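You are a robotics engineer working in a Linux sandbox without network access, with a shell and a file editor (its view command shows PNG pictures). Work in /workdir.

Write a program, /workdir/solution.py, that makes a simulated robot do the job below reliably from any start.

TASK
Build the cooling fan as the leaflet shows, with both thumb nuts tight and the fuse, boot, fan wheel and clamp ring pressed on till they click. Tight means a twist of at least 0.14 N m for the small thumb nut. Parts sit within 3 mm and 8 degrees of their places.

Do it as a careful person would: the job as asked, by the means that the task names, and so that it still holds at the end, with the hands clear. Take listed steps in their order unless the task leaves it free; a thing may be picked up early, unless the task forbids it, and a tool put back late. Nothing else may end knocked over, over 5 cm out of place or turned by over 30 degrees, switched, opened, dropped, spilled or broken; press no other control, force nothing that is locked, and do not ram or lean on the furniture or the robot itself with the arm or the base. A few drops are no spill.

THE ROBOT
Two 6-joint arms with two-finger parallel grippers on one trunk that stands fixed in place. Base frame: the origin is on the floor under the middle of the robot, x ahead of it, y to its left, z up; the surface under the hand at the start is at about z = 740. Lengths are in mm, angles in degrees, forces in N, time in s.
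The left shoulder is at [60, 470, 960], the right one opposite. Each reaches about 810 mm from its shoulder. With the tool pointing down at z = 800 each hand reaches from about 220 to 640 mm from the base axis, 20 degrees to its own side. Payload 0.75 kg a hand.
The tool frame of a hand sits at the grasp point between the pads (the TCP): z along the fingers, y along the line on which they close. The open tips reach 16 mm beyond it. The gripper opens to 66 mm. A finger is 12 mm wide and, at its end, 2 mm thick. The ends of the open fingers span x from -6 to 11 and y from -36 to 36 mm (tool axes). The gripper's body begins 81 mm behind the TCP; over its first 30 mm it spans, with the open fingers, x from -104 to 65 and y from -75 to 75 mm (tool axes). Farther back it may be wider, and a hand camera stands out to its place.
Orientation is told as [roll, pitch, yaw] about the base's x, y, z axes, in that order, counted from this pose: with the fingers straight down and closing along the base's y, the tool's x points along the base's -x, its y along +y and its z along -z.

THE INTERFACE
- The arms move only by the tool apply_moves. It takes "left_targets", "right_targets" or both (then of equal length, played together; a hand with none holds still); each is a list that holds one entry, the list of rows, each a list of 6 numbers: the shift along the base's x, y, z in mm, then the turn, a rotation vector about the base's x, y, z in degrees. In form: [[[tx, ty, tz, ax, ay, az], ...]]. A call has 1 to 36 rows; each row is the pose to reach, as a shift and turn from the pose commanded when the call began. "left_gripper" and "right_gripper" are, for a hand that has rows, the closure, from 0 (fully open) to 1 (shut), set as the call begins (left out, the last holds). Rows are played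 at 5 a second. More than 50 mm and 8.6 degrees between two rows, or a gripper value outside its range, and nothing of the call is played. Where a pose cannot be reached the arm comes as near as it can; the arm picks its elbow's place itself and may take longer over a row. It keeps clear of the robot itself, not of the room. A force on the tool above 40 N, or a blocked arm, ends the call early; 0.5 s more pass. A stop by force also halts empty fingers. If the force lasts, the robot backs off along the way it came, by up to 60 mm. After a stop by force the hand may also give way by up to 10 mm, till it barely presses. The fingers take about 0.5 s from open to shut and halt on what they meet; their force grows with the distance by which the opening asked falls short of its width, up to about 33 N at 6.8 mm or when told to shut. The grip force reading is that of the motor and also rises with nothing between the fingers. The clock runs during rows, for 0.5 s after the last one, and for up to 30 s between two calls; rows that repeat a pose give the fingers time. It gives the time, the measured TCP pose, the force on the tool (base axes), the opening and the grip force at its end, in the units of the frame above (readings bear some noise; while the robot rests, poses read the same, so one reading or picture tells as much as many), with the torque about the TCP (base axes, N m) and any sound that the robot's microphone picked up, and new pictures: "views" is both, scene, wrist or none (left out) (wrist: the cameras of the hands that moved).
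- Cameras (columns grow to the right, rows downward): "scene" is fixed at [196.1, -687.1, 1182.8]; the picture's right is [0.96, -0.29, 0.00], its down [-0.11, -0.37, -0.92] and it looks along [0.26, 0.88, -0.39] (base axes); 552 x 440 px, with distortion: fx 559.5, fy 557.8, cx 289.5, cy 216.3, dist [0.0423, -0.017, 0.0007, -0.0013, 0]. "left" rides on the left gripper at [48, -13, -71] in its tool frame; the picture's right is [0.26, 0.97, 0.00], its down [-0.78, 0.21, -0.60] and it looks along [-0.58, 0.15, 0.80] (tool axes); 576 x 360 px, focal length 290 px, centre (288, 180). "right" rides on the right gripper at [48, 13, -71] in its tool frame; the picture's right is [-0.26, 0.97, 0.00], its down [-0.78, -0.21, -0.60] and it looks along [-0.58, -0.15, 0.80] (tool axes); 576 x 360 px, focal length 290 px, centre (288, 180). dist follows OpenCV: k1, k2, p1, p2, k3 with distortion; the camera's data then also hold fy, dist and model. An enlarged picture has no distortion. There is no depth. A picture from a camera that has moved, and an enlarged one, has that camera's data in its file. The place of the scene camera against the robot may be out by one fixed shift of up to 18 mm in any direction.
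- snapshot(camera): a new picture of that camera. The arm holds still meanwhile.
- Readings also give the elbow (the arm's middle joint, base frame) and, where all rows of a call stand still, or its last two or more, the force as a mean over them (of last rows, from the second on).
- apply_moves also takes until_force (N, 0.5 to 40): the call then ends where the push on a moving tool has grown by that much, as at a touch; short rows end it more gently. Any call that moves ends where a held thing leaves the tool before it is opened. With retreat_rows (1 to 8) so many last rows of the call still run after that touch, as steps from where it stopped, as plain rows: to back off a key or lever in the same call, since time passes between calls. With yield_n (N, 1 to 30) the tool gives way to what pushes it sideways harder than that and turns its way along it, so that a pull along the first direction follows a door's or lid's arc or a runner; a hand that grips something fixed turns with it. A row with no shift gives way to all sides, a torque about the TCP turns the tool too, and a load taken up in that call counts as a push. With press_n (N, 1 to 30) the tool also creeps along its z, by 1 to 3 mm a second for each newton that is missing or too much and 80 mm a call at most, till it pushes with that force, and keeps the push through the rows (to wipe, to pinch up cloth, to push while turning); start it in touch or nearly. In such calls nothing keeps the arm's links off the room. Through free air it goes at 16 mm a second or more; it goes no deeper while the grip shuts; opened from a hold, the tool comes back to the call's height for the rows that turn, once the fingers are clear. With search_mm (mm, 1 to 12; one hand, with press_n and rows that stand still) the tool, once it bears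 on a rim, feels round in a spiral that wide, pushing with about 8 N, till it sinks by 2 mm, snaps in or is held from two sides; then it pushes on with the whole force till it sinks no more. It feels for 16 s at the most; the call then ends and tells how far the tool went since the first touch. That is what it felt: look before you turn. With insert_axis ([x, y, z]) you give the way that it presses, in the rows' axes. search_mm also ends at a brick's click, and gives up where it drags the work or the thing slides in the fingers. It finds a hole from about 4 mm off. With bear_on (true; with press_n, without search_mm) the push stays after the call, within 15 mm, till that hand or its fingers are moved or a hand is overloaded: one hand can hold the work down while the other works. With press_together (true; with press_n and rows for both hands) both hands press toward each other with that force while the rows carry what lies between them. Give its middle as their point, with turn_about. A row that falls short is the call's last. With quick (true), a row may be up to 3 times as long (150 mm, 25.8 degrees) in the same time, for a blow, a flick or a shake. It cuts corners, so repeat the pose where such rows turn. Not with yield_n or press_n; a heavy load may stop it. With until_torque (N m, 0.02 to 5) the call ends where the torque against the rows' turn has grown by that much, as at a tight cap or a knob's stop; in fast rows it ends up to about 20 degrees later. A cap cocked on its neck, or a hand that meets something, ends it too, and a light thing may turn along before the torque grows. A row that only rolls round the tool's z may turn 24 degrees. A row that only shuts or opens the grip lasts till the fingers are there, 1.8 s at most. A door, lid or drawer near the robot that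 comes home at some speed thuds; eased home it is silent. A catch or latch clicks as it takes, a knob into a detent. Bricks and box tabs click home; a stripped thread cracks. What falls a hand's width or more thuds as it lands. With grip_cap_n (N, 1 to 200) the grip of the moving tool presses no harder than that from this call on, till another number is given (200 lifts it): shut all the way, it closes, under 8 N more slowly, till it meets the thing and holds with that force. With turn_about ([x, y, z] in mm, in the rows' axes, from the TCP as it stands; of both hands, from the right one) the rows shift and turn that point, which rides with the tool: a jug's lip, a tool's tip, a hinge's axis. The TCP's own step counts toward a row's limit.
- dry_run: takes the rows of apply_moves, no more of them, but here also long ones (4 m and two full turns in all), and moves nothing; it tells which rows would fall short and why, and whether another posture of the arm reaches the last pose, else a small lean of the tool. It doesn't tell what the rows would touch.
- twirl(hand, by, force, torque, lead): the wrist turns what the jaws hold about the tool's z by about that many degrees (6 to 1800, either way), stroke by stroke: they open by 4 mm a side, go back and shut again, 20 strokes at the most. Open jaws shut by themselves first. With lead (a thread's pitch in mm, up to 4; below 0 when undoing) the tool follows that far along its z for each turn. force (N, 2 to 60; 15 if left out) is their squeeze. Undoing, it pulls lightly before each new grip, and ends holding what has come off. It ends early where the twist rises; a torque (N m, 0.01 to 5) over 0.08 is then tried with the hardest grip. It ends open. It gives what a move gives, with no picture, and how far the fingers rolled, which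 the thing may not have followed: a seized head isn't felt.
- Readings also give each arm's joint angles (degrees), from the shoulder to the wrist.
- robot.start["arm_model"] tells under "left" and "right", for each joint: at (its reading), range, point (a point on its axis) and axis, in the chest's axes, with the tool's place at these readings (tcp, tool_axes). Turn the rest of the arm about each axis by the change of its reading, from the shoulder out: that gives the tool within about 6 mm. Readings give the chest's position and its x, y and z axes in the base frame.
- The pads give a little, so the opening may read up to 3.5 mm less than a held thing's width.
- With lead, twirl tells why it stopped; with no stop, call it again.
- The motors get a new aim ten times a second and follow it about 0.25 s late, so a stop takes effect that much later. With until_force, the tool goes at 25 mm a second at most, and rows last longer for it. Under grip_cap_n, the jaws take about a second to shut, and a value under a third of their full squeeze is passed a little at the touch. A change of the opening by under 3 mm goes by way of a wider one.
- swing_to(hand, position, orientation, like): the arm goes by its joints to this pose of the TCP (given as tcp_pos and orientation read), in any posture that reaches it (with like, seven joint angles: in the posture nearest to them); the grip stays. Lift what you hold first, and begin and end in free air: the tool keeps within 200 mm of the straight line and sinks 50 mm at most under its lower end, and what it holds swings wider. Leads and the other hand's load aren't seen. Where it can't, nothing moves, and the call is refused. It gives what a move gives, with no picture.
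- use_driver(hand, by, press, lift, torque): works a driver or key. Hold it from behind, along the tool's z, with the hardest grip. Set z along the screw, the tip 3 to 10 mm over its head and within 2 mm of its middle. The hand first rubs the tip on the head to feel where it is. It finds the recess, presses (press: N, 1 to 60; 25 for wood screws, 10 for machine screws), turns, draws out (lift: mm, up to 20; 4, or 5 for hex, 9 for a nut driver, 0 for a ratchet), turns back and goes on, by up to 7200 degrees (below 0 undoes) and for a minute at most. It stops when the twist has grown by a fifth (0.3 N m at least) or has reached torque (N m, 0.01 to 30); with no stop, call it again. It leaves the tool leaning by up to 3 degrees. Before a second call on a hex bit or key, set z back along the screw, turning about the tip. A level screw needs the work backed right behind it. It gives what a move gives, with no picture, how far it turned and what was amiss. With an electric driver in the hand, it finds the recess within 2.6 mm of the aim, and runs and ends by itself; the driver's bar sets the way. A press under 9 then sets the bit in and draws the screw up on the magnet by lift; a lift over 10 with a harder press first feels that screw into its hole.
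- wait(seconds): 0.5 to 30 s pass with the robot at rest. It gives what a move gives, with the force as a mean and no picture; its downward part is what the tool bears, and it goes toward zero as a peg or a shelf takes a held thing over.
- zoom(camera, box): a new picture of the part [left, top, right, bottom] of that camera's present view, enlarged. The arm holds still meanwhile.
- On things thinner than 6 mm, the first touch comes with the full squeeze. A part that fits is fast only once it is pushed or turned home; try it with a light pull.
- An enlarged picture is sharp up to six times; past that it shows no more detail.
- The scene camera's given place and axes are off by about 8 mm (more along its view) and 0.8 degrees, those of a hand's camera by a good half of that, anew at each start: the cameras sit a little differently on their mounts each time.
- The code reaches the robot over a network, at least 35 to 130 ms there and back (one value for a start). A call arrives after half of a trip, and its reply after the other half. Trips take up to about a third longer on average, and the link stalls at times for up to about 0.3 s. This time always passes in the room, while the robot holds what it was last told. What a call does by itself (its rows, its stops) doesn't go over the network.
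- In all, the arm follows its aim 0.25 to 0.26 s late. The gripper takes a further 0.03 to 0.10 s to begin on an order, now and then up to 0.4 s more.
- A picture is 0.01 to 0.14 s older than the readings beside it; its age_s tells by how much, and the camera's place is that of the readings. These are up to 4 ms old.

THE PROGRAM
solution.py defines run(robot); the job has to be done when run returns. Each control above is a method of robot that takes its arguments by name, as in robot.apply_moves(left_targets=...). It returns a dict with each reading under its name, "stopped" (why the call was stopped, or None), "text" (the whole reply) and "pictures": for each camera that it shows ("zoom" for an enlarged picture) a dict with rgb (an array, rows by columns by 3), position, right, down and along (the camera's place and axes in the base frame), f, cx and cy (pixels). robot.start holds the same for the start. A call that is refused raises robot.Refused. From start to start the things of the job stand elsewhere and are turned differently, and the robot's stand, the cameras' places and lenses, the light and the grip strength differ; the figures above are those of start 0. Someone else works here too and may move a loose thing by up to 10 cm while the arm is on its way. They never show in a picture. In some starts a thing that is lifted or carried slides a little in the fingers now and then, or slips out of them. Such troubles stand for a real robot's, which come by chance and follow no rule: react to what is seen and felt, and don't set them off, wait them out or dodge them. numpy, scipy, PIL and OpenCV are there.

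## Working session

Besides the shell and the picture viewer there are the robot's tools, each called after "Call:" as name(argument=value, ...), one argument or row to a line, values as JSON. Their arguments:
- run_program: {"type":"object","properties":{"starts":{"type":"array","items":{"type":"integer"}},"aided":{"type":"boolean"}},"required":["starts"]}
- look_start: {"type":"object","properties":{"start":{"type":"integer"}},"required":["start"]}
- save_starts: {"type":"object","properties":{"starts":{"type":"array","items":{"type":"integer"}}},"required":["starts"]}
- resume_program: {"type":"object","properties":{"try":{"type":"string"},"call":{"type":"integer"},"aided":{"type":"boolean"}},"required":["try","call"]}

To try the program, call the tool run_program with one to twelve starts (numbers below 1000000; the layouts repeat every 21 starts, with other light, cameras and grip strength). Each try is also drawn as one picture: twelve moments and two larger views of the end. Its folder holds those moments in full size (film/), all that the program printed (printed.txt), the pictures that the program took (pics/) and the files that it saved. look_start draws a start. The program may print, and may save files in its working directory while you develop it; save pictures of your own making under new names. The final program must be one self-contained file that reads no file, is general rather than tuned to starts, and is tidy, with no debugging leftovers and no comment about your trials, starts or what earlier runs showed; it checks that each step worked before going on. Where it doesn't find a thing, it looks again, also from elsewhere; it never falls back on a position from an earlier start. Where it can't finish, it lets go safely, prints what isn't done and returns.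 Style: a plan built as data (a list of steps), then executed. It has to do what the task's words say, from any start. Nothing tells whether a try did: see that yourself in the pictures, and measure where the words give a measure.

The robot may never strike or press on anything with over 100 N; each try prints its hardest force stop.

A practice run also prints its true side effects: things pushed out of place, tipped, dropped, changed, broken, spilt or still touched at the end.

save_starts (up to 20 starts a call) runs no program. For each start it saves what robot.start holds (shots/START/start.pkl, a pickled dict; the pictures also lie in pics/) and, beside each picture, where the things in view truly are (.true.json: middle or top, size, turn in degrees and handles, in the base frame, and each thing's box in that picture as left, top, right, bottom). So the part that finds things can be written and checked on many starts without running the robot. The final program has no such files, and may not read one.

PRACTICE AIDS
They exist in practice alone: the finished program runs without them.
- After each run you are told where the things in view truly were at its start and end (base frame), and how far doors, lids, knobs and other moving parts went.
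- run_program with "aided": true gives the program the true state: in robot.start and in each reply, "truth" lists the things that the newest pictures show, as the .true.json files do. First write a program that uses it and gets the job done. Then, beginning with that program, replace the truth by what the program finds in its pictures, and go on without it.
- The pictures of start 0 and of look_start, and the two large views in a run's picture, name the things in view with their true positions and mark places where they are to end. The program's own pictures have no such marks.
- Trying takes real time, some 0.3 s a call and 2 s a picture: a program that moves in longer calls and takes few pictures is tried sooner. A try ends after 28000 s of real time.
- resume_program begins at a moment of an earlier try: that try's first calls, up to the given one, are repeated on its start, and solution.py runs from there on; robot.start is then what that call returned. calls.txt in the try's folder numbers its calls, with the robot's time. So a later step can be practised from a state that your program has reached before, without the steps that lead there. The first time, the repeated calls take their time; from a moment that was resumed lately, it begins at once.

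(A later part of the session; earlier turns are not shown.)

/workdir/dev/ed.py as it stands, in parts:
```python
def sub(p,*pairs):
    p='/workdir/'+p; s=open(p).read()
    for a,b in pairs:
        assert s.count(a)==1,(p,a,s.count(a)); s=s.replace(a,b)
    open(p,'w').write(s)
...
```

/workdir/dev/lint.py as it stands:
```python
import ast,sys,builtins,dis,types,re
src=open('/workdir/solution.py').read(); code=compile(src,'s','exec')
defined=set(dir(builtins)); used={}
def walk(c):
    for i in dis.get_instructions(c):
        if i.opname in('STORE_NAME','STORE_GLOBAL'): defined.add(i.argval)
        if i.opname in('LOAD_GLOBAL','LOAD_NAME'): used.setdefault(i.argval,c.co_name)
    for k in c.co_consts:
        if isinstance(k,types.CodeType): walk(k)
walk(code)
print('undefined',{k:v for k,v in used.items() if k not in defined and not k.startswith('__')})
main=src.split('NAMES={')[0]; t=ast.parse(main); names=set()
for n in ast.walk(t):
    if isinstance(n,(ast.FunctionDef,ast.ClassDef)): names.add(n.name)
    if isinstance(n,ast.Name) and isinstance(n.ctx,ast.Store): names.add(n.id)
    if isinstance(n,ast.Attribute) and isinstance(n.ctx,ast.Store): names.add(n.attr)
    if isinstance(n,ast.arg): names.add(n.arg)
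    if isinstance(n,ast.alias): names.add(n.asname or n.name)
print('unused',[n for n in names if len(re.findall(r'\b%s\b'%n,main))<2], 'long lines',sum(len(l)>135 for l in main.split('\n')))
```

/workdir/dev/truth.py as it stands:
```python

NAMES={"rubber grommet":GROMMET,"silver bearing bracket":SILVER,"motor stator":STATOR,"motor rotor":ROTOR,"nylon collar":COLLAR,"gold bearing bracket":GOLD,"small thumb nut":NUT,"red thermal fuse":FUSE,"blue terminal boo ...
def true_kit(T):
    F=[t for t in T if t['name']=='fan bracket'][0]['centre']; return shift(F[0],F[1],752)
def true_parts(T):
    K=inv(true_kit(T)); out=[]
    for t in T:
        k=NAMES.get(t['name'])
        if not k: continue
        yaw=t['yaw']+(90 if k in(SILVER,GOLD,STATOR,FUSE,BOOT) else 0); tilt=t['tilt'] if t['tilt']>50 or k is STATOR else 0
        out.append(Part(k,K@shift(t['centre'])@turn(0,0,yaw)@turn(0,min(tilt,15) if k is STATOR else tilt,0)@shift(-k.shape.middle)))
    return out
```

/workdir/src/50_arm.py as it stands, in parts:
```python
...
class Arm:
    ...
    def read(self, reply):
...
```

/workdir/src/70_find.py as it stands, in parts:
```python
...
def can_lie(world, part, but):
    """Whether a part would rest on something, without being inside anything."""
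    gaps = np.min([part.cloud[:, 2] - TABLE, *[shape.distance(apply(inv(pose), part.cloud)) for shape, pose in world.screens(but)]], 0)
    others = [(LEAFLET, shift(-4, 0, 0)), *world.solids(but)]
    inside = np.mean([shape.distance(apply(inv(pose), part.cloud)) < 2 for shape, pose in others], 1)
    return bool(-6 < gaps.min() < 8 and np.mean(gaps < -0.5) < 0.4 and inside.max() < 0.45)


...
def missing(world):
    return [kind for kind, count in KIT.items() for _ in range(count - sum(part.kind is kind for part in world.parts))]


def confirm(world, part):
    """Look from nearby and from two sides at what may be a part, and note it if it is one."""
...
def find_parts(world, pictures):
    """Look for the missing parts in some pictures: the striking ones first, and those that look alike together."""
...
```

```bash
cd /workdir; wc -l src/*; cat src/70_find.py
```

```text
    99 src/10_geom.py
   177 src/20_shape.py
   205 src/30_parts.py
    87 src/35_hand.py
   231 src/40_vision.py
   294 src/50_arm.py
   276 src/60_world.py
   219 src/65_plan.py
   347 src/70_find.py
   245 src/75_take.py
    78 src/78_bench.py
   231 src/80_skills.py
    73 src/85_nuts.py
    86 src/90_run.py
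  2648 total

# ---------------------------------------------------------------------------
# Finding the kit, and learning from it how the arms' readings err
# ---------------------------------------------------------------------------

def aimed(arm, focus, azimuth, slope, distance):
    """The tool pose from which the camera looks at a point."""
    along = apply(turn(0, 0, azimuth) @ turn(0, slope, 0), (1, 0, 0))
    tool = leaning(azimuth, 54 - slope)
    tool = swing((tool @ arm.mount)[:3, 2], along) @ tool
    return placed(tool @ arm.mount, focus - distance * along) @ inv(arm.mount)


def facing(arm, focus, swerve, slope, distance):
    """The same, with the azimuth counted from the line between the shoulder and the point."""
    return aimed(arm, np.array(focus, float), heading(focus - arm.shoulder[:3, 3]) + swerve, slope, distance)


def stand_back(world, arm, swerve, slope, distance):
    """Bring a hand to where it looks at the fan from at least some distance."""
    posts = arm.joints_for([facing(arm, (0, 0, 80), swerve * arm.side, slope, distance + more) for more in range(0, 300, 30)])
    travel(world, arm, posts[np.argmax(np.minimum(joint_margin(posts), 15))], FULL_WIDTH)


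def scene_picture(world, raw):
    camera = shift(raw["position"])
    camera[:3, :3] = Rotation.from_matrix(np.transpose([raw["right"], raw["down"], raw["along"]])).as_matrix()
    return Picture(raw, world.robot_base @ camera)


def spot_kit(world, picture):
    guesses = [shift(x, y, 0) @ turn(0, 0, yaw) for x in range(-120, 121, 60) for y in range(-280, 281, 70) for yaw in range(-8, 9, 4)]
    starts = [placed(pose, picture.on_level(picture.project(pose[:3, 3]), 0))
              for _, pose in slide(world.bench, guesses, picture, 45, 4, stride=2)[:8]]
    return best_fit(refine(world.bench, pose, [picture], sureness((30, 30, 8), (1.5, 1.5, 4)), 8) for pose in starts)


def find_kit(world):
    def pictures():
        height, width = world.robot.start["pictures"]["scene"]["rgb"].shape[:2]
        yield scene_picture(world, world.robot.zoom(camera="scene", box=[0, 0, width, height])["pictures"]["zoom"])
        for arm in world.arms:
            travel(world, arm, arm.joints_for(facing(arm, (0, 0, 0), 0, 50, 420)))
            world.pause()
            yield arm.snapshot()

    for picture in pictures():
        fit = spot_kit(world, picture)
        if fit.score > 0.42:
            world.place_kit(inv(world.robot_base) @ upright(fit.pose, 0))
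            return
    raise Trouble("the fan's base is nowhere to be seen")


def calibrate(world, arm):
    """Learn how the camera sits on the hand and where the hand truly is."""
    stations = []
    for swerve, slope, distance in ((-15, 44, 370), (20, 38, 330), (0, 30, 280)):
        stand_back(world, arm, swerve, slope, distance)
        world.pause()
        stations.append((arm.joints, world.robot.snapshot(camera=arm.name)["pictures"][arm.name]))
    arm.find_mount([world.robot.start["pictures"][arm.name], *[raw for _, raw in stations]])
    fits = []
    for arm.joints, raw in stations:
        arm.forget(150)
        fits.append(world.take_bearings(arm, [arm.picture(raw)]))
    if not any(fits):
        raise Trouble(f"the {arm.name} hand doesn't see the fan's base")
    travel(world, arm, home(arm))


# ---------------------------------------------------------------------------
# Finding the loose parts
# ---------------------------------------------------------------------------

# Shares of a part's edges that have to be found.
SEEN, CLEARLY_SEEN = 0.42, 0.6


def get_ready(world, _):
    for arm in world.arms:
        arm.swing_to(home(arm))
    find_kit(world)
    for arm in world.arms:
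        calibrate(world, arm)
    return True


def bench_cells(world, step, height=7.0):
    """Points over the ground, all over the stretch of bench where parts may lie, and which are in the open."""
    x, y = np.meshgrid(np.arange(-370, 160, step), np.arange(-470, 471, step), indexing="ij")
    cells = np.dstack([x, y, x * 0.0])
    cells[..., 2] = world.floor(cells.reshape(-1, 3)).reshape(x.shape) + height
    return cells, (apply(inv(world.robot_base), cells)[..., 0] > 215) & (LEAFLET.distance(cells) > 6)


def outlooks(world, wanted, count, distance):
    """Arms and tool poses from which some points are seen best, each from as many sides as can be."""
    spacing, cloud = max(np.ptp(wanted, axis=0)) / 9 + 20, world.obstacles()[::10]
    foci = np.unique((wanted / spacing).round() * spacing * (1, 1, 0), axis=0)
    posts = [(arm, facing(arm, focus, swerve, slope, distance)) for arm in world.arms for focus in foci
             for swerve, slope in ((0, 72), (0, 56), (0, 40), (-40, 50), (40, 50))]
    posts = [(arm, tool) for arm, tool in posts if joint_margin(joints := arm.joints_for(tool)) > 10
             and trunk_gap(arm, joints) > 30 and room_at(arm, joints, FULL_WIDTH, cloud) > 19]
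    if not posts:
        return outlooks(world, wanted, count, distance + 40) if distance < 500 else []
    views = [arm.view_from(tool, FULL_WIDTH) for arm, tool in posts]
    sharpness = np.array([view.shows(wanted, [(world.fan, np.eye(4))]) * view.holds(view.project(wanted), 12)
                          * np.minimum(1.1 * distance / np.linalg.norm(wanted - view.eye, axis=1), 1) ** 2 for view in views])
    need, chosen = np.ones(len(wanted)), []
    for _ in range(count):
        chosen.append(int(np.argmax(sharpness @ need)))
        need *= 1 - 0.7 * sharpness[chosen[-1]]
        sharpness *= [[0.6 if norm(view.eye - views[chosen[-1]].eye) < 90 else 1] for view in views]
    return sorted((posts[index] for index in chosen), key=lambda post: (post[0].side, post[0].side * post[1][1, 3]))


def overlook(world, wanted, count, distance):
    pictures = []
    for arm, tool in outlooks(world, wanted, count, distance):
        travel(world, arm, arm.joints_for(tool), FULL_WIDTH)
        world.pause()
        pictures.append(arm.mosaic(world.look((arm, None, 0))[0]))
    return pictures


def clutter_at(picture, points):
    """How much the edges around some points run in all directions, as they do on a part and not along the board."""
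    shrink = 2 ** round(np.log2(picture.focal / 400))
    ways = picture.edge_field(shrink)[..., :2]
    strength = np.linalg.norm(ways, axis=2, keepdims=True)
    around = cv2.GaussianBlur(np.dstack([ways, strength]) * strength, (0, 0), 5)
    around = cv2.remap(around, (picture.project(points) / shrink).astype(np.float32), None, cv2.INTER_LINEAR)
    return around[..., 2] - np.hypot(around[..., 0], around[..., 1])


def tints_at(picture, points, around):
    """The brightness, redness and blueness at some points, set against the table as the ground around them tells it."""
    tints, grounds = (np.log(picture.colours(each) + 8) @ [[0, 1, 0], [1, -1, -1], [0, 0, 1]] for each in (points, around))
    return tints - np.median(grounds - np.outer(ground(around) == 0, TINTS["green"][:3]), 0)


def likeness(tints, colour, on_top=True):
    """How well tints suit a colour. Faces to the side are darker and mirror the ground."""
    *usual, spread = TINTS[colour]
    shade, spreads = ((0, 0, 0), (spread, 0.15, 0.14)) if on_top else ((-0.65, -0.1, -0.02), (0.6, 0.36, 0.2))
    return np.exp(-0.5 * np.linalg.norm((tints - usual - shade) / (spreads + np.abs(usual) * (0, 0.35, 0.3)), axis=-1) ** 4)


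def likely_spots(world, shape, pictures):
    """Places on the bench where the pictures show something unknown in the colours of a part, the likeliest first."""
    height = min(np.ptp(shape.cloud[:, 2]) / 2 + 3, 20)
    cells, in_open = bench_cells(world, 4, height)
    colours, amounts = np.unique(shape.colours, return_counts=True)
    points, known = cells.reshape(-1, 3), [(BASE, world.base), (LEAFLET, np.eye(4)), *world.solids()]
    sums, count = 0, 1e-6
    for picture in pictures:
        seen = picture.shows(points, known)
        if seen.any():
            tints = tints_at(picture, points, points[seen]).reshape(cells.shape)
            layers = [np.log(clutter_at(picture, cells) + 0.002), *[likeness(tints, colour) for colour in colours]]
            sums, count = sums + np.dstack(layers) * seen.reshape(*in_open.shape, 1), count + seen.reshape(*in_open.shape, 1)
    taken = np.vstack([LEAFLET.cloud, *[part.cloud for part in world.parts if not part.fitted]])
    in_open &= (count[..., 0] >= 1) & (cKDTree(taken[:, :2]).query(cells[..., :2], distance_upper_bound=9)[0] > 5)
    means = sums / count
    clutter = np.clip(np.exp(means[..., :1]) - 0.04, 0, 0.15) * in_open[..., None]
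    odds = np.atleast_3d(cv2.GaussianBlur(clutter * (means[..., 1:] + 0.02), (0, 0), 0.4 + shape.radius / 12))
    odds = (odds ** (amounts ** 0.5 / np.sum(amounts ** 0.5))).prod(2) * in_open
    while odds.max() > 0:
        spot = points[odds.argmax()]
        odds[np.linalg.norm((cells - spot)[..., :2], axis=2) < 10 + shape.radius / 3] = 0
        yield spot - height * UP


def colour_match(shape, pose, picture, screens):
    """How well the colours where a part would be suit the part."""
    around = apply(pose, shape.middle) + np.vstack([spokes(9, 2) * (shape.radius + more) for more in (6, 14, 25, 40, 90)])
    around[:, 2] = ground(around) + 0.5
    around = around[picture.shows(around, screens) & (around[:, 0] < BOARD_X[1])]
    points, normals = apply(pose, shape.skin[:, :3]), shape.skin[:, 3:] @ pose[:3, :3].T
    shows = (unit(picture.eye - points) * normals).sum(1) > 0.3
    shows[shows] = picture.shows((points + normals)[shows], [*screens, (shape, pose)])
    if len(around) < 5 or shows.sum() < 5:
        return 0.3
    tints, colours, tops = tints_at(picture, points[shows], around), shape.colours[shows], normals[shows, 2] > 0.5
    groups = [likeness(tints[(colours == colour) & (tops == top)], colour, top) for colour, top in set(zip(colours, tops))]
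    match = np.average([np.log(0.04 + np.percentile(group, 65)) for group in groups], weights=[len(group) ** 0.5 for group in groups])
    return min(1.0, 1.25 * np.exp(match))


def views_of(point, radius, pictures, screens):
    """The pictures that show the space around a point, the best first."""
    around = point + np.vstack([spokes(1, 1) * radius * 0.7 + 3 * UP, UP])
    worth = np.array([picture.shows(around, screens).mean() ** 3 * picture.scale(point) for picture in pictures])
    return [pictures[index] for index in np.argsort(-worth) if worth[index] > 0.25 * worth.max()]


def verified(shape, pose, floor, first, pictures, screens):
    """Find from further pictures how far off a part seen in a first one is, and how well it fits there."""
    middle = apply(pose, shape.middle)
    pixel, height = first.project(middle), floor + middle[2] - apply(pose, shape.cloud)[:, 2].min()
    poses = [shift(first.on_level(pixel, height + z) - middle) @ pose for z in (-12, -6, 0, 6, 12)]
    others = views_of(apply(poses[2], shape.middle), shape.radius, [each for each in pictures if each is not first], screens)[:3]
    views, starts = [first, *others], poses[2:3]
    if others:
        across = max(others, key=lambda view: angle_between(view.eye - middle, first.eye - middle))
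        starts = [start for _, start in slide(shape, poses, across, 1, 1.2, screens)[:2]]
    fit = best_fit(refine(shape, start, views, sureness(4, 10), 2.5, screens) for start in starts)
    singles = [refine(shape, fit.pose, [view], sureness(1, 0.5), 1, screens) for view in views]
    scores = np.array([single.score * colour_match(shape, single.pose, view, screens) for single, view in zip(singles, views)])
    weights = np.array([(single.share * view.scale(middle)) ** 2 + 1e-6 for single, view in zip(singles, views)])
    weights[scores.argmin()] *= 0.3 if len(views) > 2 else 1
    return replace(fit, score=np.average(scores, weights=weights) * min(1, 0.5 + 0.35 * sum(single.share ** 2 for single in singles)))


def rocked(shape, pose, picture, screens):
    """Fit a roughly placed part to one picture, tipping it this way and that while that helps."""
    prior = sureness((5, 5, 0.5), 12, picture.camera)
    fit = refine(shape, pose, [picture], prior, 3, screens, stride=2)
    while 0.3 < fit.score < 0.66:
        middle = shift(apply(fit.pose, shape.middle))
        tipped = best_fit(refine(shape, middle @ turn(x, y, 0) @ inv(middle) @ fit.pose, [picture], prior, 3, screens, stride=2)
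                          for x, y in ((15, 0), (-15, 0), (0, 15), (0, -15)))
        if tipped.score < fit.score + 0.02:
            break
        fit = tipped
    return fit


def can_lie(world, part, but):
    """Whether a part would rest on something, without being inside anything."""
    gaps = np.min([part.cloud[:, 2] - TABLE, *[shape.distance(apply(inv(pose), part.cloud)) for shape, pose in world.screens(but)]], 0)
    others = [(LEAFLET, shift(-4, 0, 0)), *world.solids(but)]
    inside = np.mean([shape.distance(apply(inv(pose), part.cloud)) < 2 for shape, pose in others], 1)
    return bool(-6 < gaps.min() < 8 and np.mean(gaps < -0.5) < 0.4 and inside.max() < 0.45)


def fit_near(world, kind, spot, pictures, but=None):
    """The best fit of a kind of part that lies in any way around a spot."""
    shape, screens, fits = kind.shape, [(LEAFLET, np.eye(4)), *world.screens(but)], []
    for picture in views_of(spot, shape.radius, pictures, screens)[:2]:
        rough = []
        for tilt in (*kind.tilts, *kind.leans):
            yaws = np.arange(0, 360 if tilt % 180 else 360 / kind.spins, np.clip(300 / shape.radius, 6, 22.5))
            slid = slide(shape, [kind.lying(spot, yaw, tilt) for yaw in yaws], picture, 0.5 * shape.radius + 6,
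                         np.clip(shape.radius / 24, 0.9, 2), stride=2, screened=False)
            rough += sorted(((match * colour_match(shape, pose, picture, screens), pose) for match, pose in slid[:4]),
                            key=lambda entry: -entry[0])[:1 + (shape.radius > 30)]
        for match, pose in rough:
            if match > max(0.25, 0.65 * max(entry[0] for entry in rough)):
                fit = rocked(shape, pose, picture, screens)
                if fit.score * colour_match(shape, fit.pose, picture, screens) > 0.35:
                    fit = verified(shape, fit.pose, spot[2], picture, pictures, screens)
                    fits += [fit] * can_lie(world, Part(kind, fit.pose), but)
        if best_fit(fits).score > CLEARLY_SEEN:
            break
    return best_fit(fits)


def fit_afresh(world, part, pictures):
    return fit_near(world, part.kind, np.r_[part.middle[:2], np.median(world.floor(part.cloud))], pictures, part)


def missing(world):
    return [kind for kind, count in KIT.items() for _ in range(count - sum(part.kind is kind for part in world.parts))]


def confirm(world, part):
    """Look from nearby and from two sides at what may be a part, and note it if it is one."""
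    pictures = []
    for arm, tool in outlooks(world, part.cloud[::len(part.cloud) // 30], 2, 220 + part.shape.radius):
        travel(world, arm, arm.joints_for(tool), FULL_WIDTH)
        pictures += world.look((arm, part.cloud, 32))
    fit = fit_afresh(world, part, pictures)
    if fit.score > SEEN + 0.04:
        world.parts.append(Part(part.kind, fit.pose))


def find_parts(world, pictures):
    """Look for the missing parts in some pictures: the striking ones first, and those that look alike together."""
    for alike in ((WHEEL,), (STATOR,), (GOLD,), (NUT,), (FUSE,), (BOOT,), (GROMMET, RING), (SILVER,), (ROTOR,), (COLLAR,)):
        suspects, spots = [], itertools.islice(likely_spots(world, alike[0].shape, pictures), 14 if alike[0].shape.radius > 20 else 24)
        while not set(alike).isdisjoint(missing(world)) and (spot := next(spots, None)) is not None:
            fit, kind = max(((fit_near(world, kind, spot, pictures), kind) for kind in alike), key=lambda entry: entry[0].score)
            score = fit.score - 0.06 * (spot[2] > 10)
            if score > CLEARLY_SEEN and kind in missing(world):
                world.parts.append(Part(kind, fit.pose))
            elif score > SEEN - 0.06:
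                suspects.append((score, Part(kind, fit.pose)))
        for _, suspect in sorted(suspects, key=lambda entry: -entry[0])[:5]:
            if suspect.kind in missing(world) and can_lie(world, suspect, None):
                confirm(world, suspect)


def refit(world, part, pictures, reach, prior):
    """Fit a part to pictures, starting from what is known of it; the first picture is searched that far."""
    screens = world.screens(part)

    def fitted(pose, slop):
        fit = refine(part.shape, pose, pictures, prior.information, slop, screens, prior.pose, size_doubt=0.015)
        return replace(fit, score=fit.score * min(0.3 + 2 * fit.share, 1))

    slid = slide(part.shape, [prior.pose], pictures[0], reach, 0.7, screens)
    return best_fit([fitted(prior.pose, 1.0), *[fitted(pose, slop) for _, pose in slid for slop in (1.0, 2.5)]])


def is_doubtful(fit):
    return fit.score < CLEARLY_SEEN or abs(fit.grown) > 0.035


def fit_over(world, part, pictures, seat, height):
    """Fit a part that is on its seat or hangs up to some height over it."""
    return best_fit(refit(world, part, pictures, 3, Fit(shift(0, 0, z) @ seat, information=sureness((0.8, 0.8, 4), 2.5)))
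                    for z in np.arange(0, height + 4, 4))


def forget_moved(world, pictures):
    """Drop the loose parts that some pictures show not to be where they were."""
    for part in [part for part in world.resting() if not part.fitted]:
        views = views_of(part.middle, part.shape.radius, pictures, world.screens(part))[:3]
        fits = [refit(world, part, [view], 5, Fit(part.pose, information=sureness(3, 3))) for view in views if view.scale(part.middle) > 1.7]
        if any(fit.share > 0.8 for fit in fits) and best_fit(fits).score < SEEN:
            world.lose(part)


def search(world, step):
    """Look for the part of a step: around where it was last seen, then all over the bench and from nearer by."""
    kind, seat = step.kind, world.base @ step.seat
    cells, in_open = bench_cells(world, 30)
    cells, wanting = cells[in_open], missing(world).count(kind)
    rounds = [(cells[(abs(cells[:, 1]) < 390) & (cells[:, 0] > -300)], 8, 360), (cells, 12, 280)]
    if kind in world.last_seen:
        rounds.insert(0, (cells[np.argsort(np.linalg.norm((cells - world.last_seen[kind])[:, :2], axis=1))[:50]], 3, 290))
    for wanted, count, distance in rounds:
        pictures = overlook(world, wanted, count, distance)
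        forget_moved(world, pictures)
        views = views_of(apply(seat, kind.shape.middle), kind.shape.radius, pictures, world.screens())[:3]
        if kind in world.last_seen and norm((world.last_seen[kind] - seat[:3, 3])[:2]) < 25 and views:
            fit = fit_over(world, Part(kind, seat), views, seat, step.gates[0])
            if fit.score > SEEN + 0.08:
                world.parts.append(Part(kind, fit.pose))
        for suspect in find_parts(world, pictures)[:8]:
            if suspect.kind in missing(world) and can_lie(world, suspect, None):
                confirm(world, suspect)
        if missing(world).count(kind) < wanting:
            return
    raise Trouble(f"the {kind.name} is nowhere to be seen", 4)
```

```bash
cd /workdir; python - <<'EOF'
exec(open('/workdir/dev/ed.py').read())
sub('src/70_find.py',("""        for suspect in find_parts(world, pictures)[:8]:
            if suspect.kind in missing(world) and can_lie(world, suspect, None):
                confirm(world, suspect)
""","""        find_parts(world, pictures)
"""))
EOF
./build.sh dev/truth.py dev/harness.py; python dev/lint.py; cat src/75_take.py src/80_skills.py
```

```text
2837 solution.py
undefined {}
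unused [] long lines 4


# ---------------------------------------------------------------------------
# Taking a part and putting it down
# ---------------------------------------------------------------------------

def read_slot(part, pose, picture, screens):
    """Look for the slot on the ends of a fuse or boot. Gives how the part's frame has to be turned to suit what is seen."""
    x, y = (grid.ravel() for grid in np.meshgrid(*[np.linspace(-3.8, 3.8, 31)] * 2))
    other_end, correction = shift(2 * part.shape.middle[2] * UP) @ turn(0, 180, 0), np.eye(4)
    for end in (np.eye(4), other_end):
        points = apply(pose @ end, np.c_[x, y, x * 0 - 0.2])
        if part.slot_seen or angle_between((pose @ end)[:3, 2], points[0] - picture.eye) > 62 or not picture.shows(points, screens).all():
            continue
        light = picture.colours(points).max(1) + 4
        dark = np.clip(0.85 - light / np.median(light), 0, 0.3)
        if dark[np.hypot(x, y) < 3].mean() > 0.03:
            part.slot_seen = True
            across, along = np.diag(np.cov([x, y], aweights=dark))
            return end @ turn(0, 0, 90 * (across > along))
        correction = end @ other_end
    return correction


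def inspect(world, arm, part, reach):
    """Look closely at a loose part and note how it lies. Gives whether it is there."""
    pictures = world.look((arm, part.cloud, reach))

    def fitted(guess):
        known = Fit(guess.pose, information=loosened(guess.information, 1.5, 2))
        fits = [refit(world, part, pictures, reach, fused(known, rest)) for rest in world.grounded(guess)]
        return fits[-1] if fits[-1].score > fits[0].score - 0.07 else fits[0]

    fit = fitted(part)
    if is_doubtful(fit):
        fresh = fit_afresh(world, part, pictures)
        fresh = fitted(Part(part.kind, part.kind.twin(fresh.pose, part.pose))) if fresh.score else fresh
        if fresh.score > fit.score + 0.08:
            fit, part.slot_seen = fresh, False
    if fit.score > 0.36:
        part.pose, part.information = fit.pose, fit.information
        if part.kind.slotted:
            part.pose = part.pose @ read_slot(part, part.pose, pictures[0], world.screens(part))
    return fit.score > 0.36


def keep_in_sight(world, arm, part, reach):
    if not inspect(world, arm, part, reach):
        world.lose(part)
        raise Trouble(f"the {part.kind.name} isn't where it was", 0.7)


def measure_load(world, arm, viewers):
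    """See how the part sits in the hand, in which it may have slid or swung. Gives whether it was seen."""
    part, pads = arm.part, arm.pose @ PADS
    cloud = apply(arm.pose @ arm.held, part.shape.cloud)
    pictures = world.look(*[(viewer, np.vstack([cloud, cloud - 15 * UP]), 7) for viewer in viewers])
    information = sureness((1.2, 0.5 * len(viewers), 1), (1.5, 4, 1.5), arm.pose)
    fit = refit(world, part, pictures, 4, Fit(part.pose, information=information))
    if is_doubtful(fit):
        swung = [pads @ turn(0, angle, 0) @ inv(pads) @ part.pose for angle in range(-90, 91, 5)]
        turns = [pose for picture in pictures for _, pose in slide(part.shape, swung, picture, 10, 0.9, world.screens(part))[:3]]
        starts = [shift(pads[:3, 3] - (pose @ inv(part.pose) @ pads)[:3, 3]) @ pose for pose in turns]
        moved = best_fit(refit(world, part, pictures, 10, Fit(start, information=information / 6)) for start in starts)
        fit = moved if moved.score > max(fit.score, SEEN) + 0.04 else fit
    if fit.score > 0.36:
        part.pose, arm.held = fit.pose, inv(arm.pose) @ fit.pose
    return fit.score > 0.36


def show_foot(world, arm):
    """Hold the foot of a fuse or boot up to the other hand's camera, to see how its slot runs."""
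    viewer, part, options = arm.other, arm.part, []
    ways = np.array([turn(0, tilt, 0) @ turn(0, 0, spin) @ inv(arm.held) for tilt in (55, 70, 85) for spin in range(0, 360, 20)])
    for ahead, aside, azimuth in itertools.product((340, 420), (-90, 0, 90), range(10, 140, 20)):
        focus = apply(world.robot_base, (ahead, aside, 980))
        post, tools = aimed(viewer, focus, azimuth * arm.side, 0, 215), shift(focus) @ turn(0, 0, azimuth * arm.side) @ ways
        margins = np.minimum(joint_margin(arm.joints_for(tools)), min(joint_margin(viewer.joints_for(post)), 18))
        options += [(margin + tilt_of(tool @ arm.held) / 10 - norm(arm.joints_for(tool) - arm.joints) / 40, tool, post)
                    for margin, tool in zip(margins, tools) if margin > 2]
    for _, tool, post in sorted(options, key=lambda option: -option[0]):
        foot = apply(tool @ arm.held, 7 * spokes(1, 1))
        if (viewer.view_from(post, FULL_WIDTH).shows(foot, [(arm.shape(), tool)]).all()
                and ball_gap(arm.balls(arm.joints_for(tool)), viewer.balls(viewer.joints_for(post))) > 35):
            travel(world, arm, arm.joints_for(tool))
            travel(world, viewer, viewer.joints_for(post), FULL_WIDTH, insist=False)
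            world.pause()
            picture = viewer.zoom(part.cloud, 12)
            fit = refit(world, part, [picture], 12, Fit(part.pose, information=sureness(4, 3)))
            if fit.score > 0.3:
                arm.held = arm.held @ read_slot(part, fit.pose, picture, ())
            travel(world, viewer, home(viewer), insist=False)
            break
    part.needs_new_hold = not part.slot_seen


def reach_down(arm, tool):
    """Bring the open fingers around a part, ending early where they touch the bench."""
    arm.glide(backed(tool, 3.5), 5)
    free = arm.force[2]
    for _ in range(4):
        if arm.settle(tool @ PADS, PADS, 0.9, 1, np.array([1, 1, 0.8, 0.25, 0.25, 0.2])) < 0.9:
            break
        if arm.force[2] > min(free, 5) + 7:
            tool = shift(0, 0, (arm.pose @ PADS - tool @ PADS)[2, 3] + 0.5) @ tool
            arm.edge_toward(tool @ PADS, PADS, np.array([1, 1, 1, 0.25, 0.25, 0.2]))
            break


def grasp(world, part, move):
    arm, pinch, planned = move.arm, move.hold.pinch, move.start @ move.hold.pose

    def start():
        return part.kind.twin(part.pose, move.start)

    def look(reach):
        keep_in_sight(world, arm, part, reach)
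        change = norm(difference(start() @ move.hold.pose, planned) * (1, 1, 1, 0.7, 0.7, 0.7))
        if change > 14 or change > 2.5 and np.isinf(table_cost(arm, part.kind, move.hold, start(), world.obstacles(part))[0]):
            raise Trouble(f"the {part.kind.name} lies otherwise than it seemed", 0.4)

    travel(world, arm, arm.joints_for(backed(planned, HOVER)), FULL_WIDTH)
    for other in world.resting(part):
        if not other.fitted and arm.shape(move.opening).distance(apply(inv(planned), other.cloud)).min() < 9:
            inspect(world, arm, other, 8)
    look(14)
    arm.glide(backed(start() @ move.hold.pose, 18), width=move.opening)
    look(5)
    part.failed_grips.append(planned)
    reach_down(arm, start() @ move.hold.pose)
    arm.grip(0, grip_cap_n=6)
    arm.grip(0, grip_cap_n=200)
    if not -2.5 < arm.width - pinch.width < 0.4:
        arm.grip(move.opening)
        arm.glide(backed(arm.pose, HOVER))
        part.information = sureness(4, 6)
        keep_in_sight(world, arm, part, 20)
        raise Trouble(f"the fingers missed the {part.kind.name}")
    part.failed_grips.clear()
    held = inv(arm.pose) @ start()
    arm.part, arm.pinch, arm.held = part, pinch, shift(0, -apply(held, pinch.point)[1], 0) @ held
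    part.needs_new_hold = False


def pick(world, part, move):
    """Take a part and lift it, away from what stands beside it and pulling harder if it is stuck."""
    arm = move.arm
    grasp(world, part, move)
    others, start = world.obstacles(), arm.pose
    near = others[cKDTree(part.cloud[:, :2]).query(others[:, :2], distance_upper_bound=5)[0] < 5]
    beside = near[near[:, 2] > part.middle[2]]
    away = (part.middle - beside).sum(0) * (1, 1, 0) / max(len(beside), 1)
    arm.glide(shift(10 * UP + (4 * unit(away) if norm(away) > 5 and part.shape.radius < 20 else 0)) @ start, 6, touching=True)
    for pull in (8, 14, 20, 25, None):
        if arm.pose[2, 3] > start[2, 3] + 4.5:
            break
        if not pull:
            release(world, arm)
            raise Trouble(f"the {part.kind.name} is stuck", 2)
        arm.follow([arm.joints_for(shift(0, 0, 5) @ start)], touching=True, strain=arm.strain(arm.held, pull * UP))
    arm.glide(shift(0, 0, max(24, near[:, 2].max(initial=0) + 13 - part.cloud[:, 2].min())) @ arm.pose, 10)
    measure_load(world, arm, [arm])


def wiggle(arm, push):
    """Shove the held part to and fro on its studs while bearing down on it."""
    forces = [(3 * x, 3 * y, -push) for x, y in ((1, 0), (-1, 0), (0, 1), (0, -1), (0, 0)) for _ in range(2)]
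    arm.follow([arm.joints] * len(forces), touching=True, strain=np.array([arm.strain(arm.held, force) for force in forces]))


def lower(arm, goal, stride, force, threaded=False, astray=np.inf):
    """Lower the held part to a pose, in steps that keep it in line. Gives how far above it the part was stopped."""
    push, width = 0.0, arm.width
    while True:
        if arm.part and arm.width < width - 2:
            arm.part.needs_new_hold, arm.part.slot_seen = True, False
            raise Trouble(f"the {arm.part.kind.name} has turned in the fingers")
        miss = (goal - arm.pose @ arm.held)[:3, 3]
        if -miss[2] < 0.5 or push > force or ((threaded or push > 3) and norm(miss[:2]) > astray):
            return -miss[2]
        step = min(2.5 if push else stride, -miss[2])
        if threaded and push > 3:
            wiggle(arm, push)
        else:
            aim = shift(*np.clip(miss[:2], -0.7, 0.7) * (push > 3), -miss[2] - step) @ goal
            arm.edge_toward(aim, arm.held, np.array([1, 1, 0.6, 0.3, 0.3, 0.3]), threaded or push > 0, max(push - 1, 0))
        sunk = (goal - arm.pose @ arm.held)[2, 3] - miss[2]
        push = 1.3 * push + 1.5 if sunk < 0.3 * step else max(0.6 * push - 1.5, 0)


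def release(world, arm):
    arm.part.pose, arm.part = arm.pose @ arm.held, None
    opening = arm.width + 7
    for _ in range(3):
        with contextlib.suppress(Stopped):
            arm.follow([arm.joints], touching=True)
            arm.grip(opening)
            break
    arm.glide(backed(arm.pose, HOVER), 12)


def put_down(world, arm, end):
    part, tool = arm.part, end @ inv(arm.held)
    travel(world, arm, arm.joints_for(shift(0, 0, 28) @ tool))
    measure_load(world, arm, [arm])
    if norm(rotvec(part.kind.twin(end, part.pose) @ inv(part.pose))) < 15:
        tool = part.kind.twin(end, part.pose) @ inv(arm.held)
    lowest = np.vstack([apply(tool @ arm.held, part.shape.cloud), apply(tool, arm.shape().cloud)])
    end = shift(0, 0, (ground(lowest) - lowest[:, 2]).max()) @ tool @ arm.held
    arm.glide(shift(0, 0, 3) @ end @ inv(arm.held), 6)
    lower(arm, shift(0, 0, -3) @ end, 2, 2)
    release(world, arm)
    part.pose, part.information = placed(end, np.r_[part.pose[:2, 3], end[2, 3]]), sureness(2, 3)
    keep_in_sight(world, arm, part, 18)


def put_away(world, arm):
    """Put the held part down on a free spot, however it sits in the hand."""
    tools = np.array([shift(spot + UP * arm.part.shape.radius) @ leaning(heading(spot - arm.shoulder[:3, 3]), lean)
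                      for spot in free_spots(world, arm.part) for lean in (0, 15, 30)])
    put_down(world, arm, tools[posture_cost(arm, tools).argmin()] @ arm.held)


def empty_hands(world, but=()):
    for arm in world.arms:
        if arm.part and arm.part not in but:
            put_away(world, arm)


def move_aside(world, part):
    """Bring a loose part to a free spot. Gives whether there was a way."""
    move = plan_move(world, part, None)
    if move:
        pick(world, part, move)
        put_down(world, move.arm, move.end)
    return bool(move)


def make_room(world, part):
    """Move a loose part that keeps the fingers from another one."""
    tree = cKDTree(part.cloud)
    gaps = {other: tree.query(other.cloud)[0].min() for other in world.resting(part) if not other.fitted}
    if not any(move_aside(world, other) for other in sorted(gaps, key=gaps.get) if gaps[other] < 45):
        world.lose(part)
        raise Trouble(f"there is no way to take the {part.kind.name}", 3)


# ---------------------------------------------------------------------------
# Setting a part on its seat, watched from the side by the other hand
# ---------------------------------------------------------------------------

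TOE = shift(8.5, 0.0, FINGERTIP[2])
ASTRAY = 4.5
MOST_TAMPS = 4


def post_watcher(world, arm, tools, points):
    """Put the other hand where it sees some points from the side while this one works through the tool poses."""
    watcher, focus = arm.other, points.mean(0)
    busy = np.vstack([arm.balls(joints) for joints in arm.joints_for(tools)])
    screens = [(arm.shape(), tools[0]), (BASE, world.base), *[(part.shape, part.pose) for part in world.parts if part.fitted]]
    own_view = heading(focus - (tools[0] @ arm.mount)[:3, 3])

    def cost(tool):
        view, awkward = watcher.view_from(tool, FULL_WIDTH), posture_cost(watcher, tool)
        if np.isinf(awkward) or ball_gap(watcher.balls(watcher.joints_for(tool)), busy) < 45 or tool[2, 3] < 110:
            return np.inf
        in_line = np.cos(np.radians(heading(focus - view.eye) - own_view))
        return awkward / 3 + 8 * in_line ** 2 + norm(focus - view.eye) / 60 + 8 * (1 - view.shows(points, screens).mean())

    posts = [facing(watcher, focus, swerve, slope, distance) for swerve in range(-75, 76, 15)
             for slope in (18, 28) for distance in (230, 280, 340, 400)]
    costs, present = [cost(post) for post in posts], cost(watcher.pose)
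    for index in np.argsort(costs)[:4]:
        if costs[index] + 1.2 >= present or travel(world, watcher, watcher.joints_for(posts[index]), FULL_WIDTH, insist=False):
            break


class Seating:
    """A held part on its way down to its seat."""

    def __init__(self, world, step, move):
        self.world, self.step, self.move, self.arm, self.part = world, step, move, move.arm, move.arm.part

    def above(self, height):
        return shift(0, 0, height) @ self.part.kind.twin(self.world.base @ self.step.seat, self.arm.pose @ self.arm.held)

    @property
    def miss(self):
        return difference(self.arm.pose @ self.arm.held, self.above(0))

    def measure(self):
        """Look at the part from both sides. Gives whether it still sits in the hand as the move was planned for."""
        arm, planned = self.arm, inv(self.move.hold.pose)
        self.part.needs_new_hold = not measure_load(self.world, arm, [arm, arm.other])
        change = difference(self.part.kind.twin(arm.held, planned), planned)
        return not self.part.needs_new_hold and norm(change * (1, 1, 1, 0.6, 0.6, 0.6)) < 7

    def make_sure(self):
        if not self.measure():
            raise Trouble(f"the {self.part.kind.name} has slid in the fingers", 0.5)

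    def arrive(self):
        world, arm, rise = self.world, self.arm, self.step.gates[0]
        tools = [shift(0, 0, height) @ self.move.end @ inv(arm.held) for height in (rise + 5, rise + 24, 0)]
        travel(world, arm, arm.joints_for(tools[1]))
        post_watcher(world, arm, tools, apply(tools[0] @ arm.held, self.part.shape.cloud[::8]))
        self.make_sure()
        lower(arm, self.above(rise + 8), 8, 2)

    def line_up(self, gate, threaded):
        lower(self.arm, self.above(gate + 5), 9, self.step.force, threaded, ASTRAY)
        lower(self.arm, self.above(gate + 2.5), 2.5, 2, threaded, ASTRAY)
        for _ in range(4):
            if norm(self.miss * SIDEWAYS * (1, 1, 0, 1, 1, 1)) < 0.7 or self.miss[2] < gate - 1:
                break
            self.arm.edge_toward(self.above(self.miss[2] - 0.5), self.arm.held, SIDEWAYS, threaded)

    def is_on(self):
        return self.miss[2] < self.step.gates[0] - 3 and norm(self.miss[:2]) < 3.3 and norm(self.miss[3:]) < 12

    def start_on(self):
        """Ease the part onto the tip of its studs, shaft or tab. Gives whether it went."""
        gate, force = self.step.gates[0], self.step.force
        self.line_up(gate, False)
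        lower(self.arm, self.above(gate - 4), 2.5, min(force, 10), False, 1.2)
        if self.miss[2] < gate - 2.5:
            lower(self.arm, self.above(max(gate - 7, 0)), 2.5, force, True, ASTRAY)
            self.measure()
        return self.is_on()

    def slide_down(self):
        """Lower the part past the heights at which it may catch. Gives whether it is still on."""
        arm, force, end = self.arm, self.step.force, -0.5 if self.step.clicks else self.move.let_go + 1
        for gate in self.step.gates[1:]:
            for attempt in range(3):
                if self.miss[2] < gate - 2.5:
                    break
                if attempt:
                    arm.glide(self.above(gate + 5) @ inv(arm.held), 4, touching=True)
                    self.measure()
                if not self.is_on():
                    return False
                self.line_up(gate, True)
                lower(arm, self.above(gate - 4), 2.5, force, True, ASTRAY)
        if lower(arm, self.above(end), 9.0, force, True, ASTRAY) > 3:
            self.measure()
        return self.is_on()

    def descend(self):
        arm = self.arm
        for _ in range(4):
            if not self.is_on():
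                self.make_sure()
            if (self.is_on() or self.start_on()) and self.slide_down():
                release(self.world, arm)
                return
            arm.glide(shift(0, 0, self.step.gates[0] + 9 - self.miss[2]) @ arm.pose, 5)
            for each in self.world.arms:
                each.forget(100)
        self.part.needs_new_hold, self.part.slot_seen = True, False
        raise Trouble(f"the {self.part.kind.name} doesn't go on", 2)


def plan_tamp(world, part, drop):
    """The arm and the tool pose with which the fingertips can press a part down by some way."""
    height, opening = part.kind.crown
    cloud, crown = world.obstacles(part), shift(apply(part.pose, height * UP))
    tools = np.array([crown @ leaning(azimuth, lean) @ inv(TOE) for azimuth in range(-120, 121, 10) for lean in range(0, 66, 5)])
    options = sorted(((cost, arm, tool) for arm in world.arms for cost, tool in zip(posture_cost(arm, tools), tools)),
                     key=lambda option: option[0])
    for cost, arm, tool in options:
        if np.isfinite(cost + posture_cost(arm, backed(tool, HOVER))):
            ways = [backed(tool, HOVER), backed(tool, 15), tool, shift(0, 0, -drop) @ tool]
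            if min(*hand_gaps(arm, opening, ways, cloud), gap(arm.shape(opening), shift(0, 0, 3) @ tool, part.cloud)[1]) > 0.5:
                return arm, tool
    raise Trouble(f"the fingers don't reach the {part.kind.name}", 2)


def seat_miss(world, part, step):
    return difference(part.pose, part.kind.twin(world.base @ step.seat, part.pose))


def check_seat(world, part, step):
    """See where a part that is on its studs or shaft has come to rest. Gives how far it stands proud."""
    seat = part.kind.twin(world.base @ step.seat, part.pose)
    height = max(part.pose[2, 3] - seat[2, 3], 0) + 4
    for height in (height, step.gates[0]):
        part.pose = seat
        pictures = world.look(*[(arm, np.vstack([part.cloud, part.cloud + height * UP]), 8) for arm in world.arms])
        fit = fit_over(world, part, pictures, seat, height)
        if fit.score > SEEN:
            part.pose = part.kind.twin(fit.pose, seat)
            return (part.cloud - apply(seat, part.shape.cloud))[:, 2].max()
    world.lose(part)
    raise Trouble(f"the {part.kind.name} isn't on its seat")


def bed_down(world, part, step):
    """Check a part that has been let go over its seat, and press it down if it needs that. Gives whether it is home.

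    A part whose ends look alike and which doesn't click when it is pressed home is the wrong way up.
    """
    def is_home():
        is_down = check_seat(world, part, step) < 2 + 0.3 * min(part.tamps, 3)
        is_mute = step.clicks and not world.arms[0].clicked
        if is_down and is_mute and part.tamps and part.kind.reversible:
            part.pose, part.has_a_top, part.tamps = part.kind.twin(part.pose, TOOL_DOWN), True, 0
            raise Trouble(f"the {part.kind.name} doesn't click", 2)
        if part.kind.slotted and abs(seat_miss(world, part, step)[5]) > part.skew_allowed:
            part.tamps, part.skew_allowed = MOST_TAMPS, part.skew_allowed + 0.7
            raise Trouble(f"the {part.kind.name} sits askew")
        return is_down and (not is_mute or part.tamps > 1)

    if min(norm(arm.pose[:3, 3] - part.middle) for arm in world.arms) < 120 and is_home():
        return True
    drop = max(part.pose[2, 3] - step.seat[2, 3], 0)
    arm, tool = plan_tamp(world, part, min(drop, 10))
    travel(world, arm, arm.joints_for(backed(tool, HOVER)), part.kind.crown[1] + 20)
    post_watcher(world, arm, [backed(tool, HOVER), tool], part.cloud[::8])
    crown = apply(part.pose, part.kind.crown[0] * UP)
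    if is_home():
        return True
    tool, arm.held = shift(apply(part.pose, part.kind.crown[0] * UP) - crown) @ tool, TOE
    part.tamps += 1
    arm.glide(backed(tool, 6), 6)
    arm.settle(shift(0, 0, 3.5) @ tool @ TOE, TOE, 0.8)
    arm.grip(part.kind.crown[1], grip_cap_n=6)
    lower(arm, shift(0, 0, -min(drop, 10) - 1.5) @ tool @ TOE, 2.5, min(step.force + 2 * part.tamps, 16))
    arm.glide(backed(arm.pose, 4), 4)
    arm.glide(backed(arm.pose, HOVER), 12, part.kind.crown[1] + 8)
    arm.grip(part.kind.crown[1] + 20, grip_cap_n=200)
    return False


def is_threaded(world, part, step):
    miss = seat_miss(world, part, step)
    if world.holder(part) or part.has_a_top and tilt_of(part.pose) > 90:
        return False
    return norm(miss[:2]) < 4.5 and -4 < miss[2] < step.gates[0] - 1 and norm(miss[3:] * (1, 1, 0.6)) < 20


def fit_part(world, step):
    """Do the next thing that brings the part of a step onto its seat. Gives whether it is there."""
    parts = [part for part in world.parts if part.kind is step.kind and not part.fitted]
    empty_hands(world, parts)
    if not parts:
        search(world, step)
        return False
    part = min(parts, key=lambda part: (not world.holder(part), len(part.failed_grips) // 2, norm(part.middle - step.seat[:3, 3])))
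    threaded, holder = is_threaded(world, part, step), world.holder(part)
    if threaded and part.tamps < MOST_TAMPS:
        if bed_down(world, part, step):
            world.build_in(part, step.seat)
        return part.fitted
    move = plan_move(world, part, step)
    if not move:
        if holder:
            put_away(world, holder)
        else:
            make_room(world, part)
    elif threaded and move.is_last:
        part.tamps = 0
        grasp(world, part, move)
        Seating(world, step, move).descend()
    elif not holder:
        pick(world, part, move)
        if part.kind.slotted and not part.slot_seen:
            show_foot(world, move.arm)
    elif move.is_last:
        seating = Seating(world, step, move)
        seating.arrive()
        seating.descend()
    else:
        put_down(world, holder, move.end)
    return False
```

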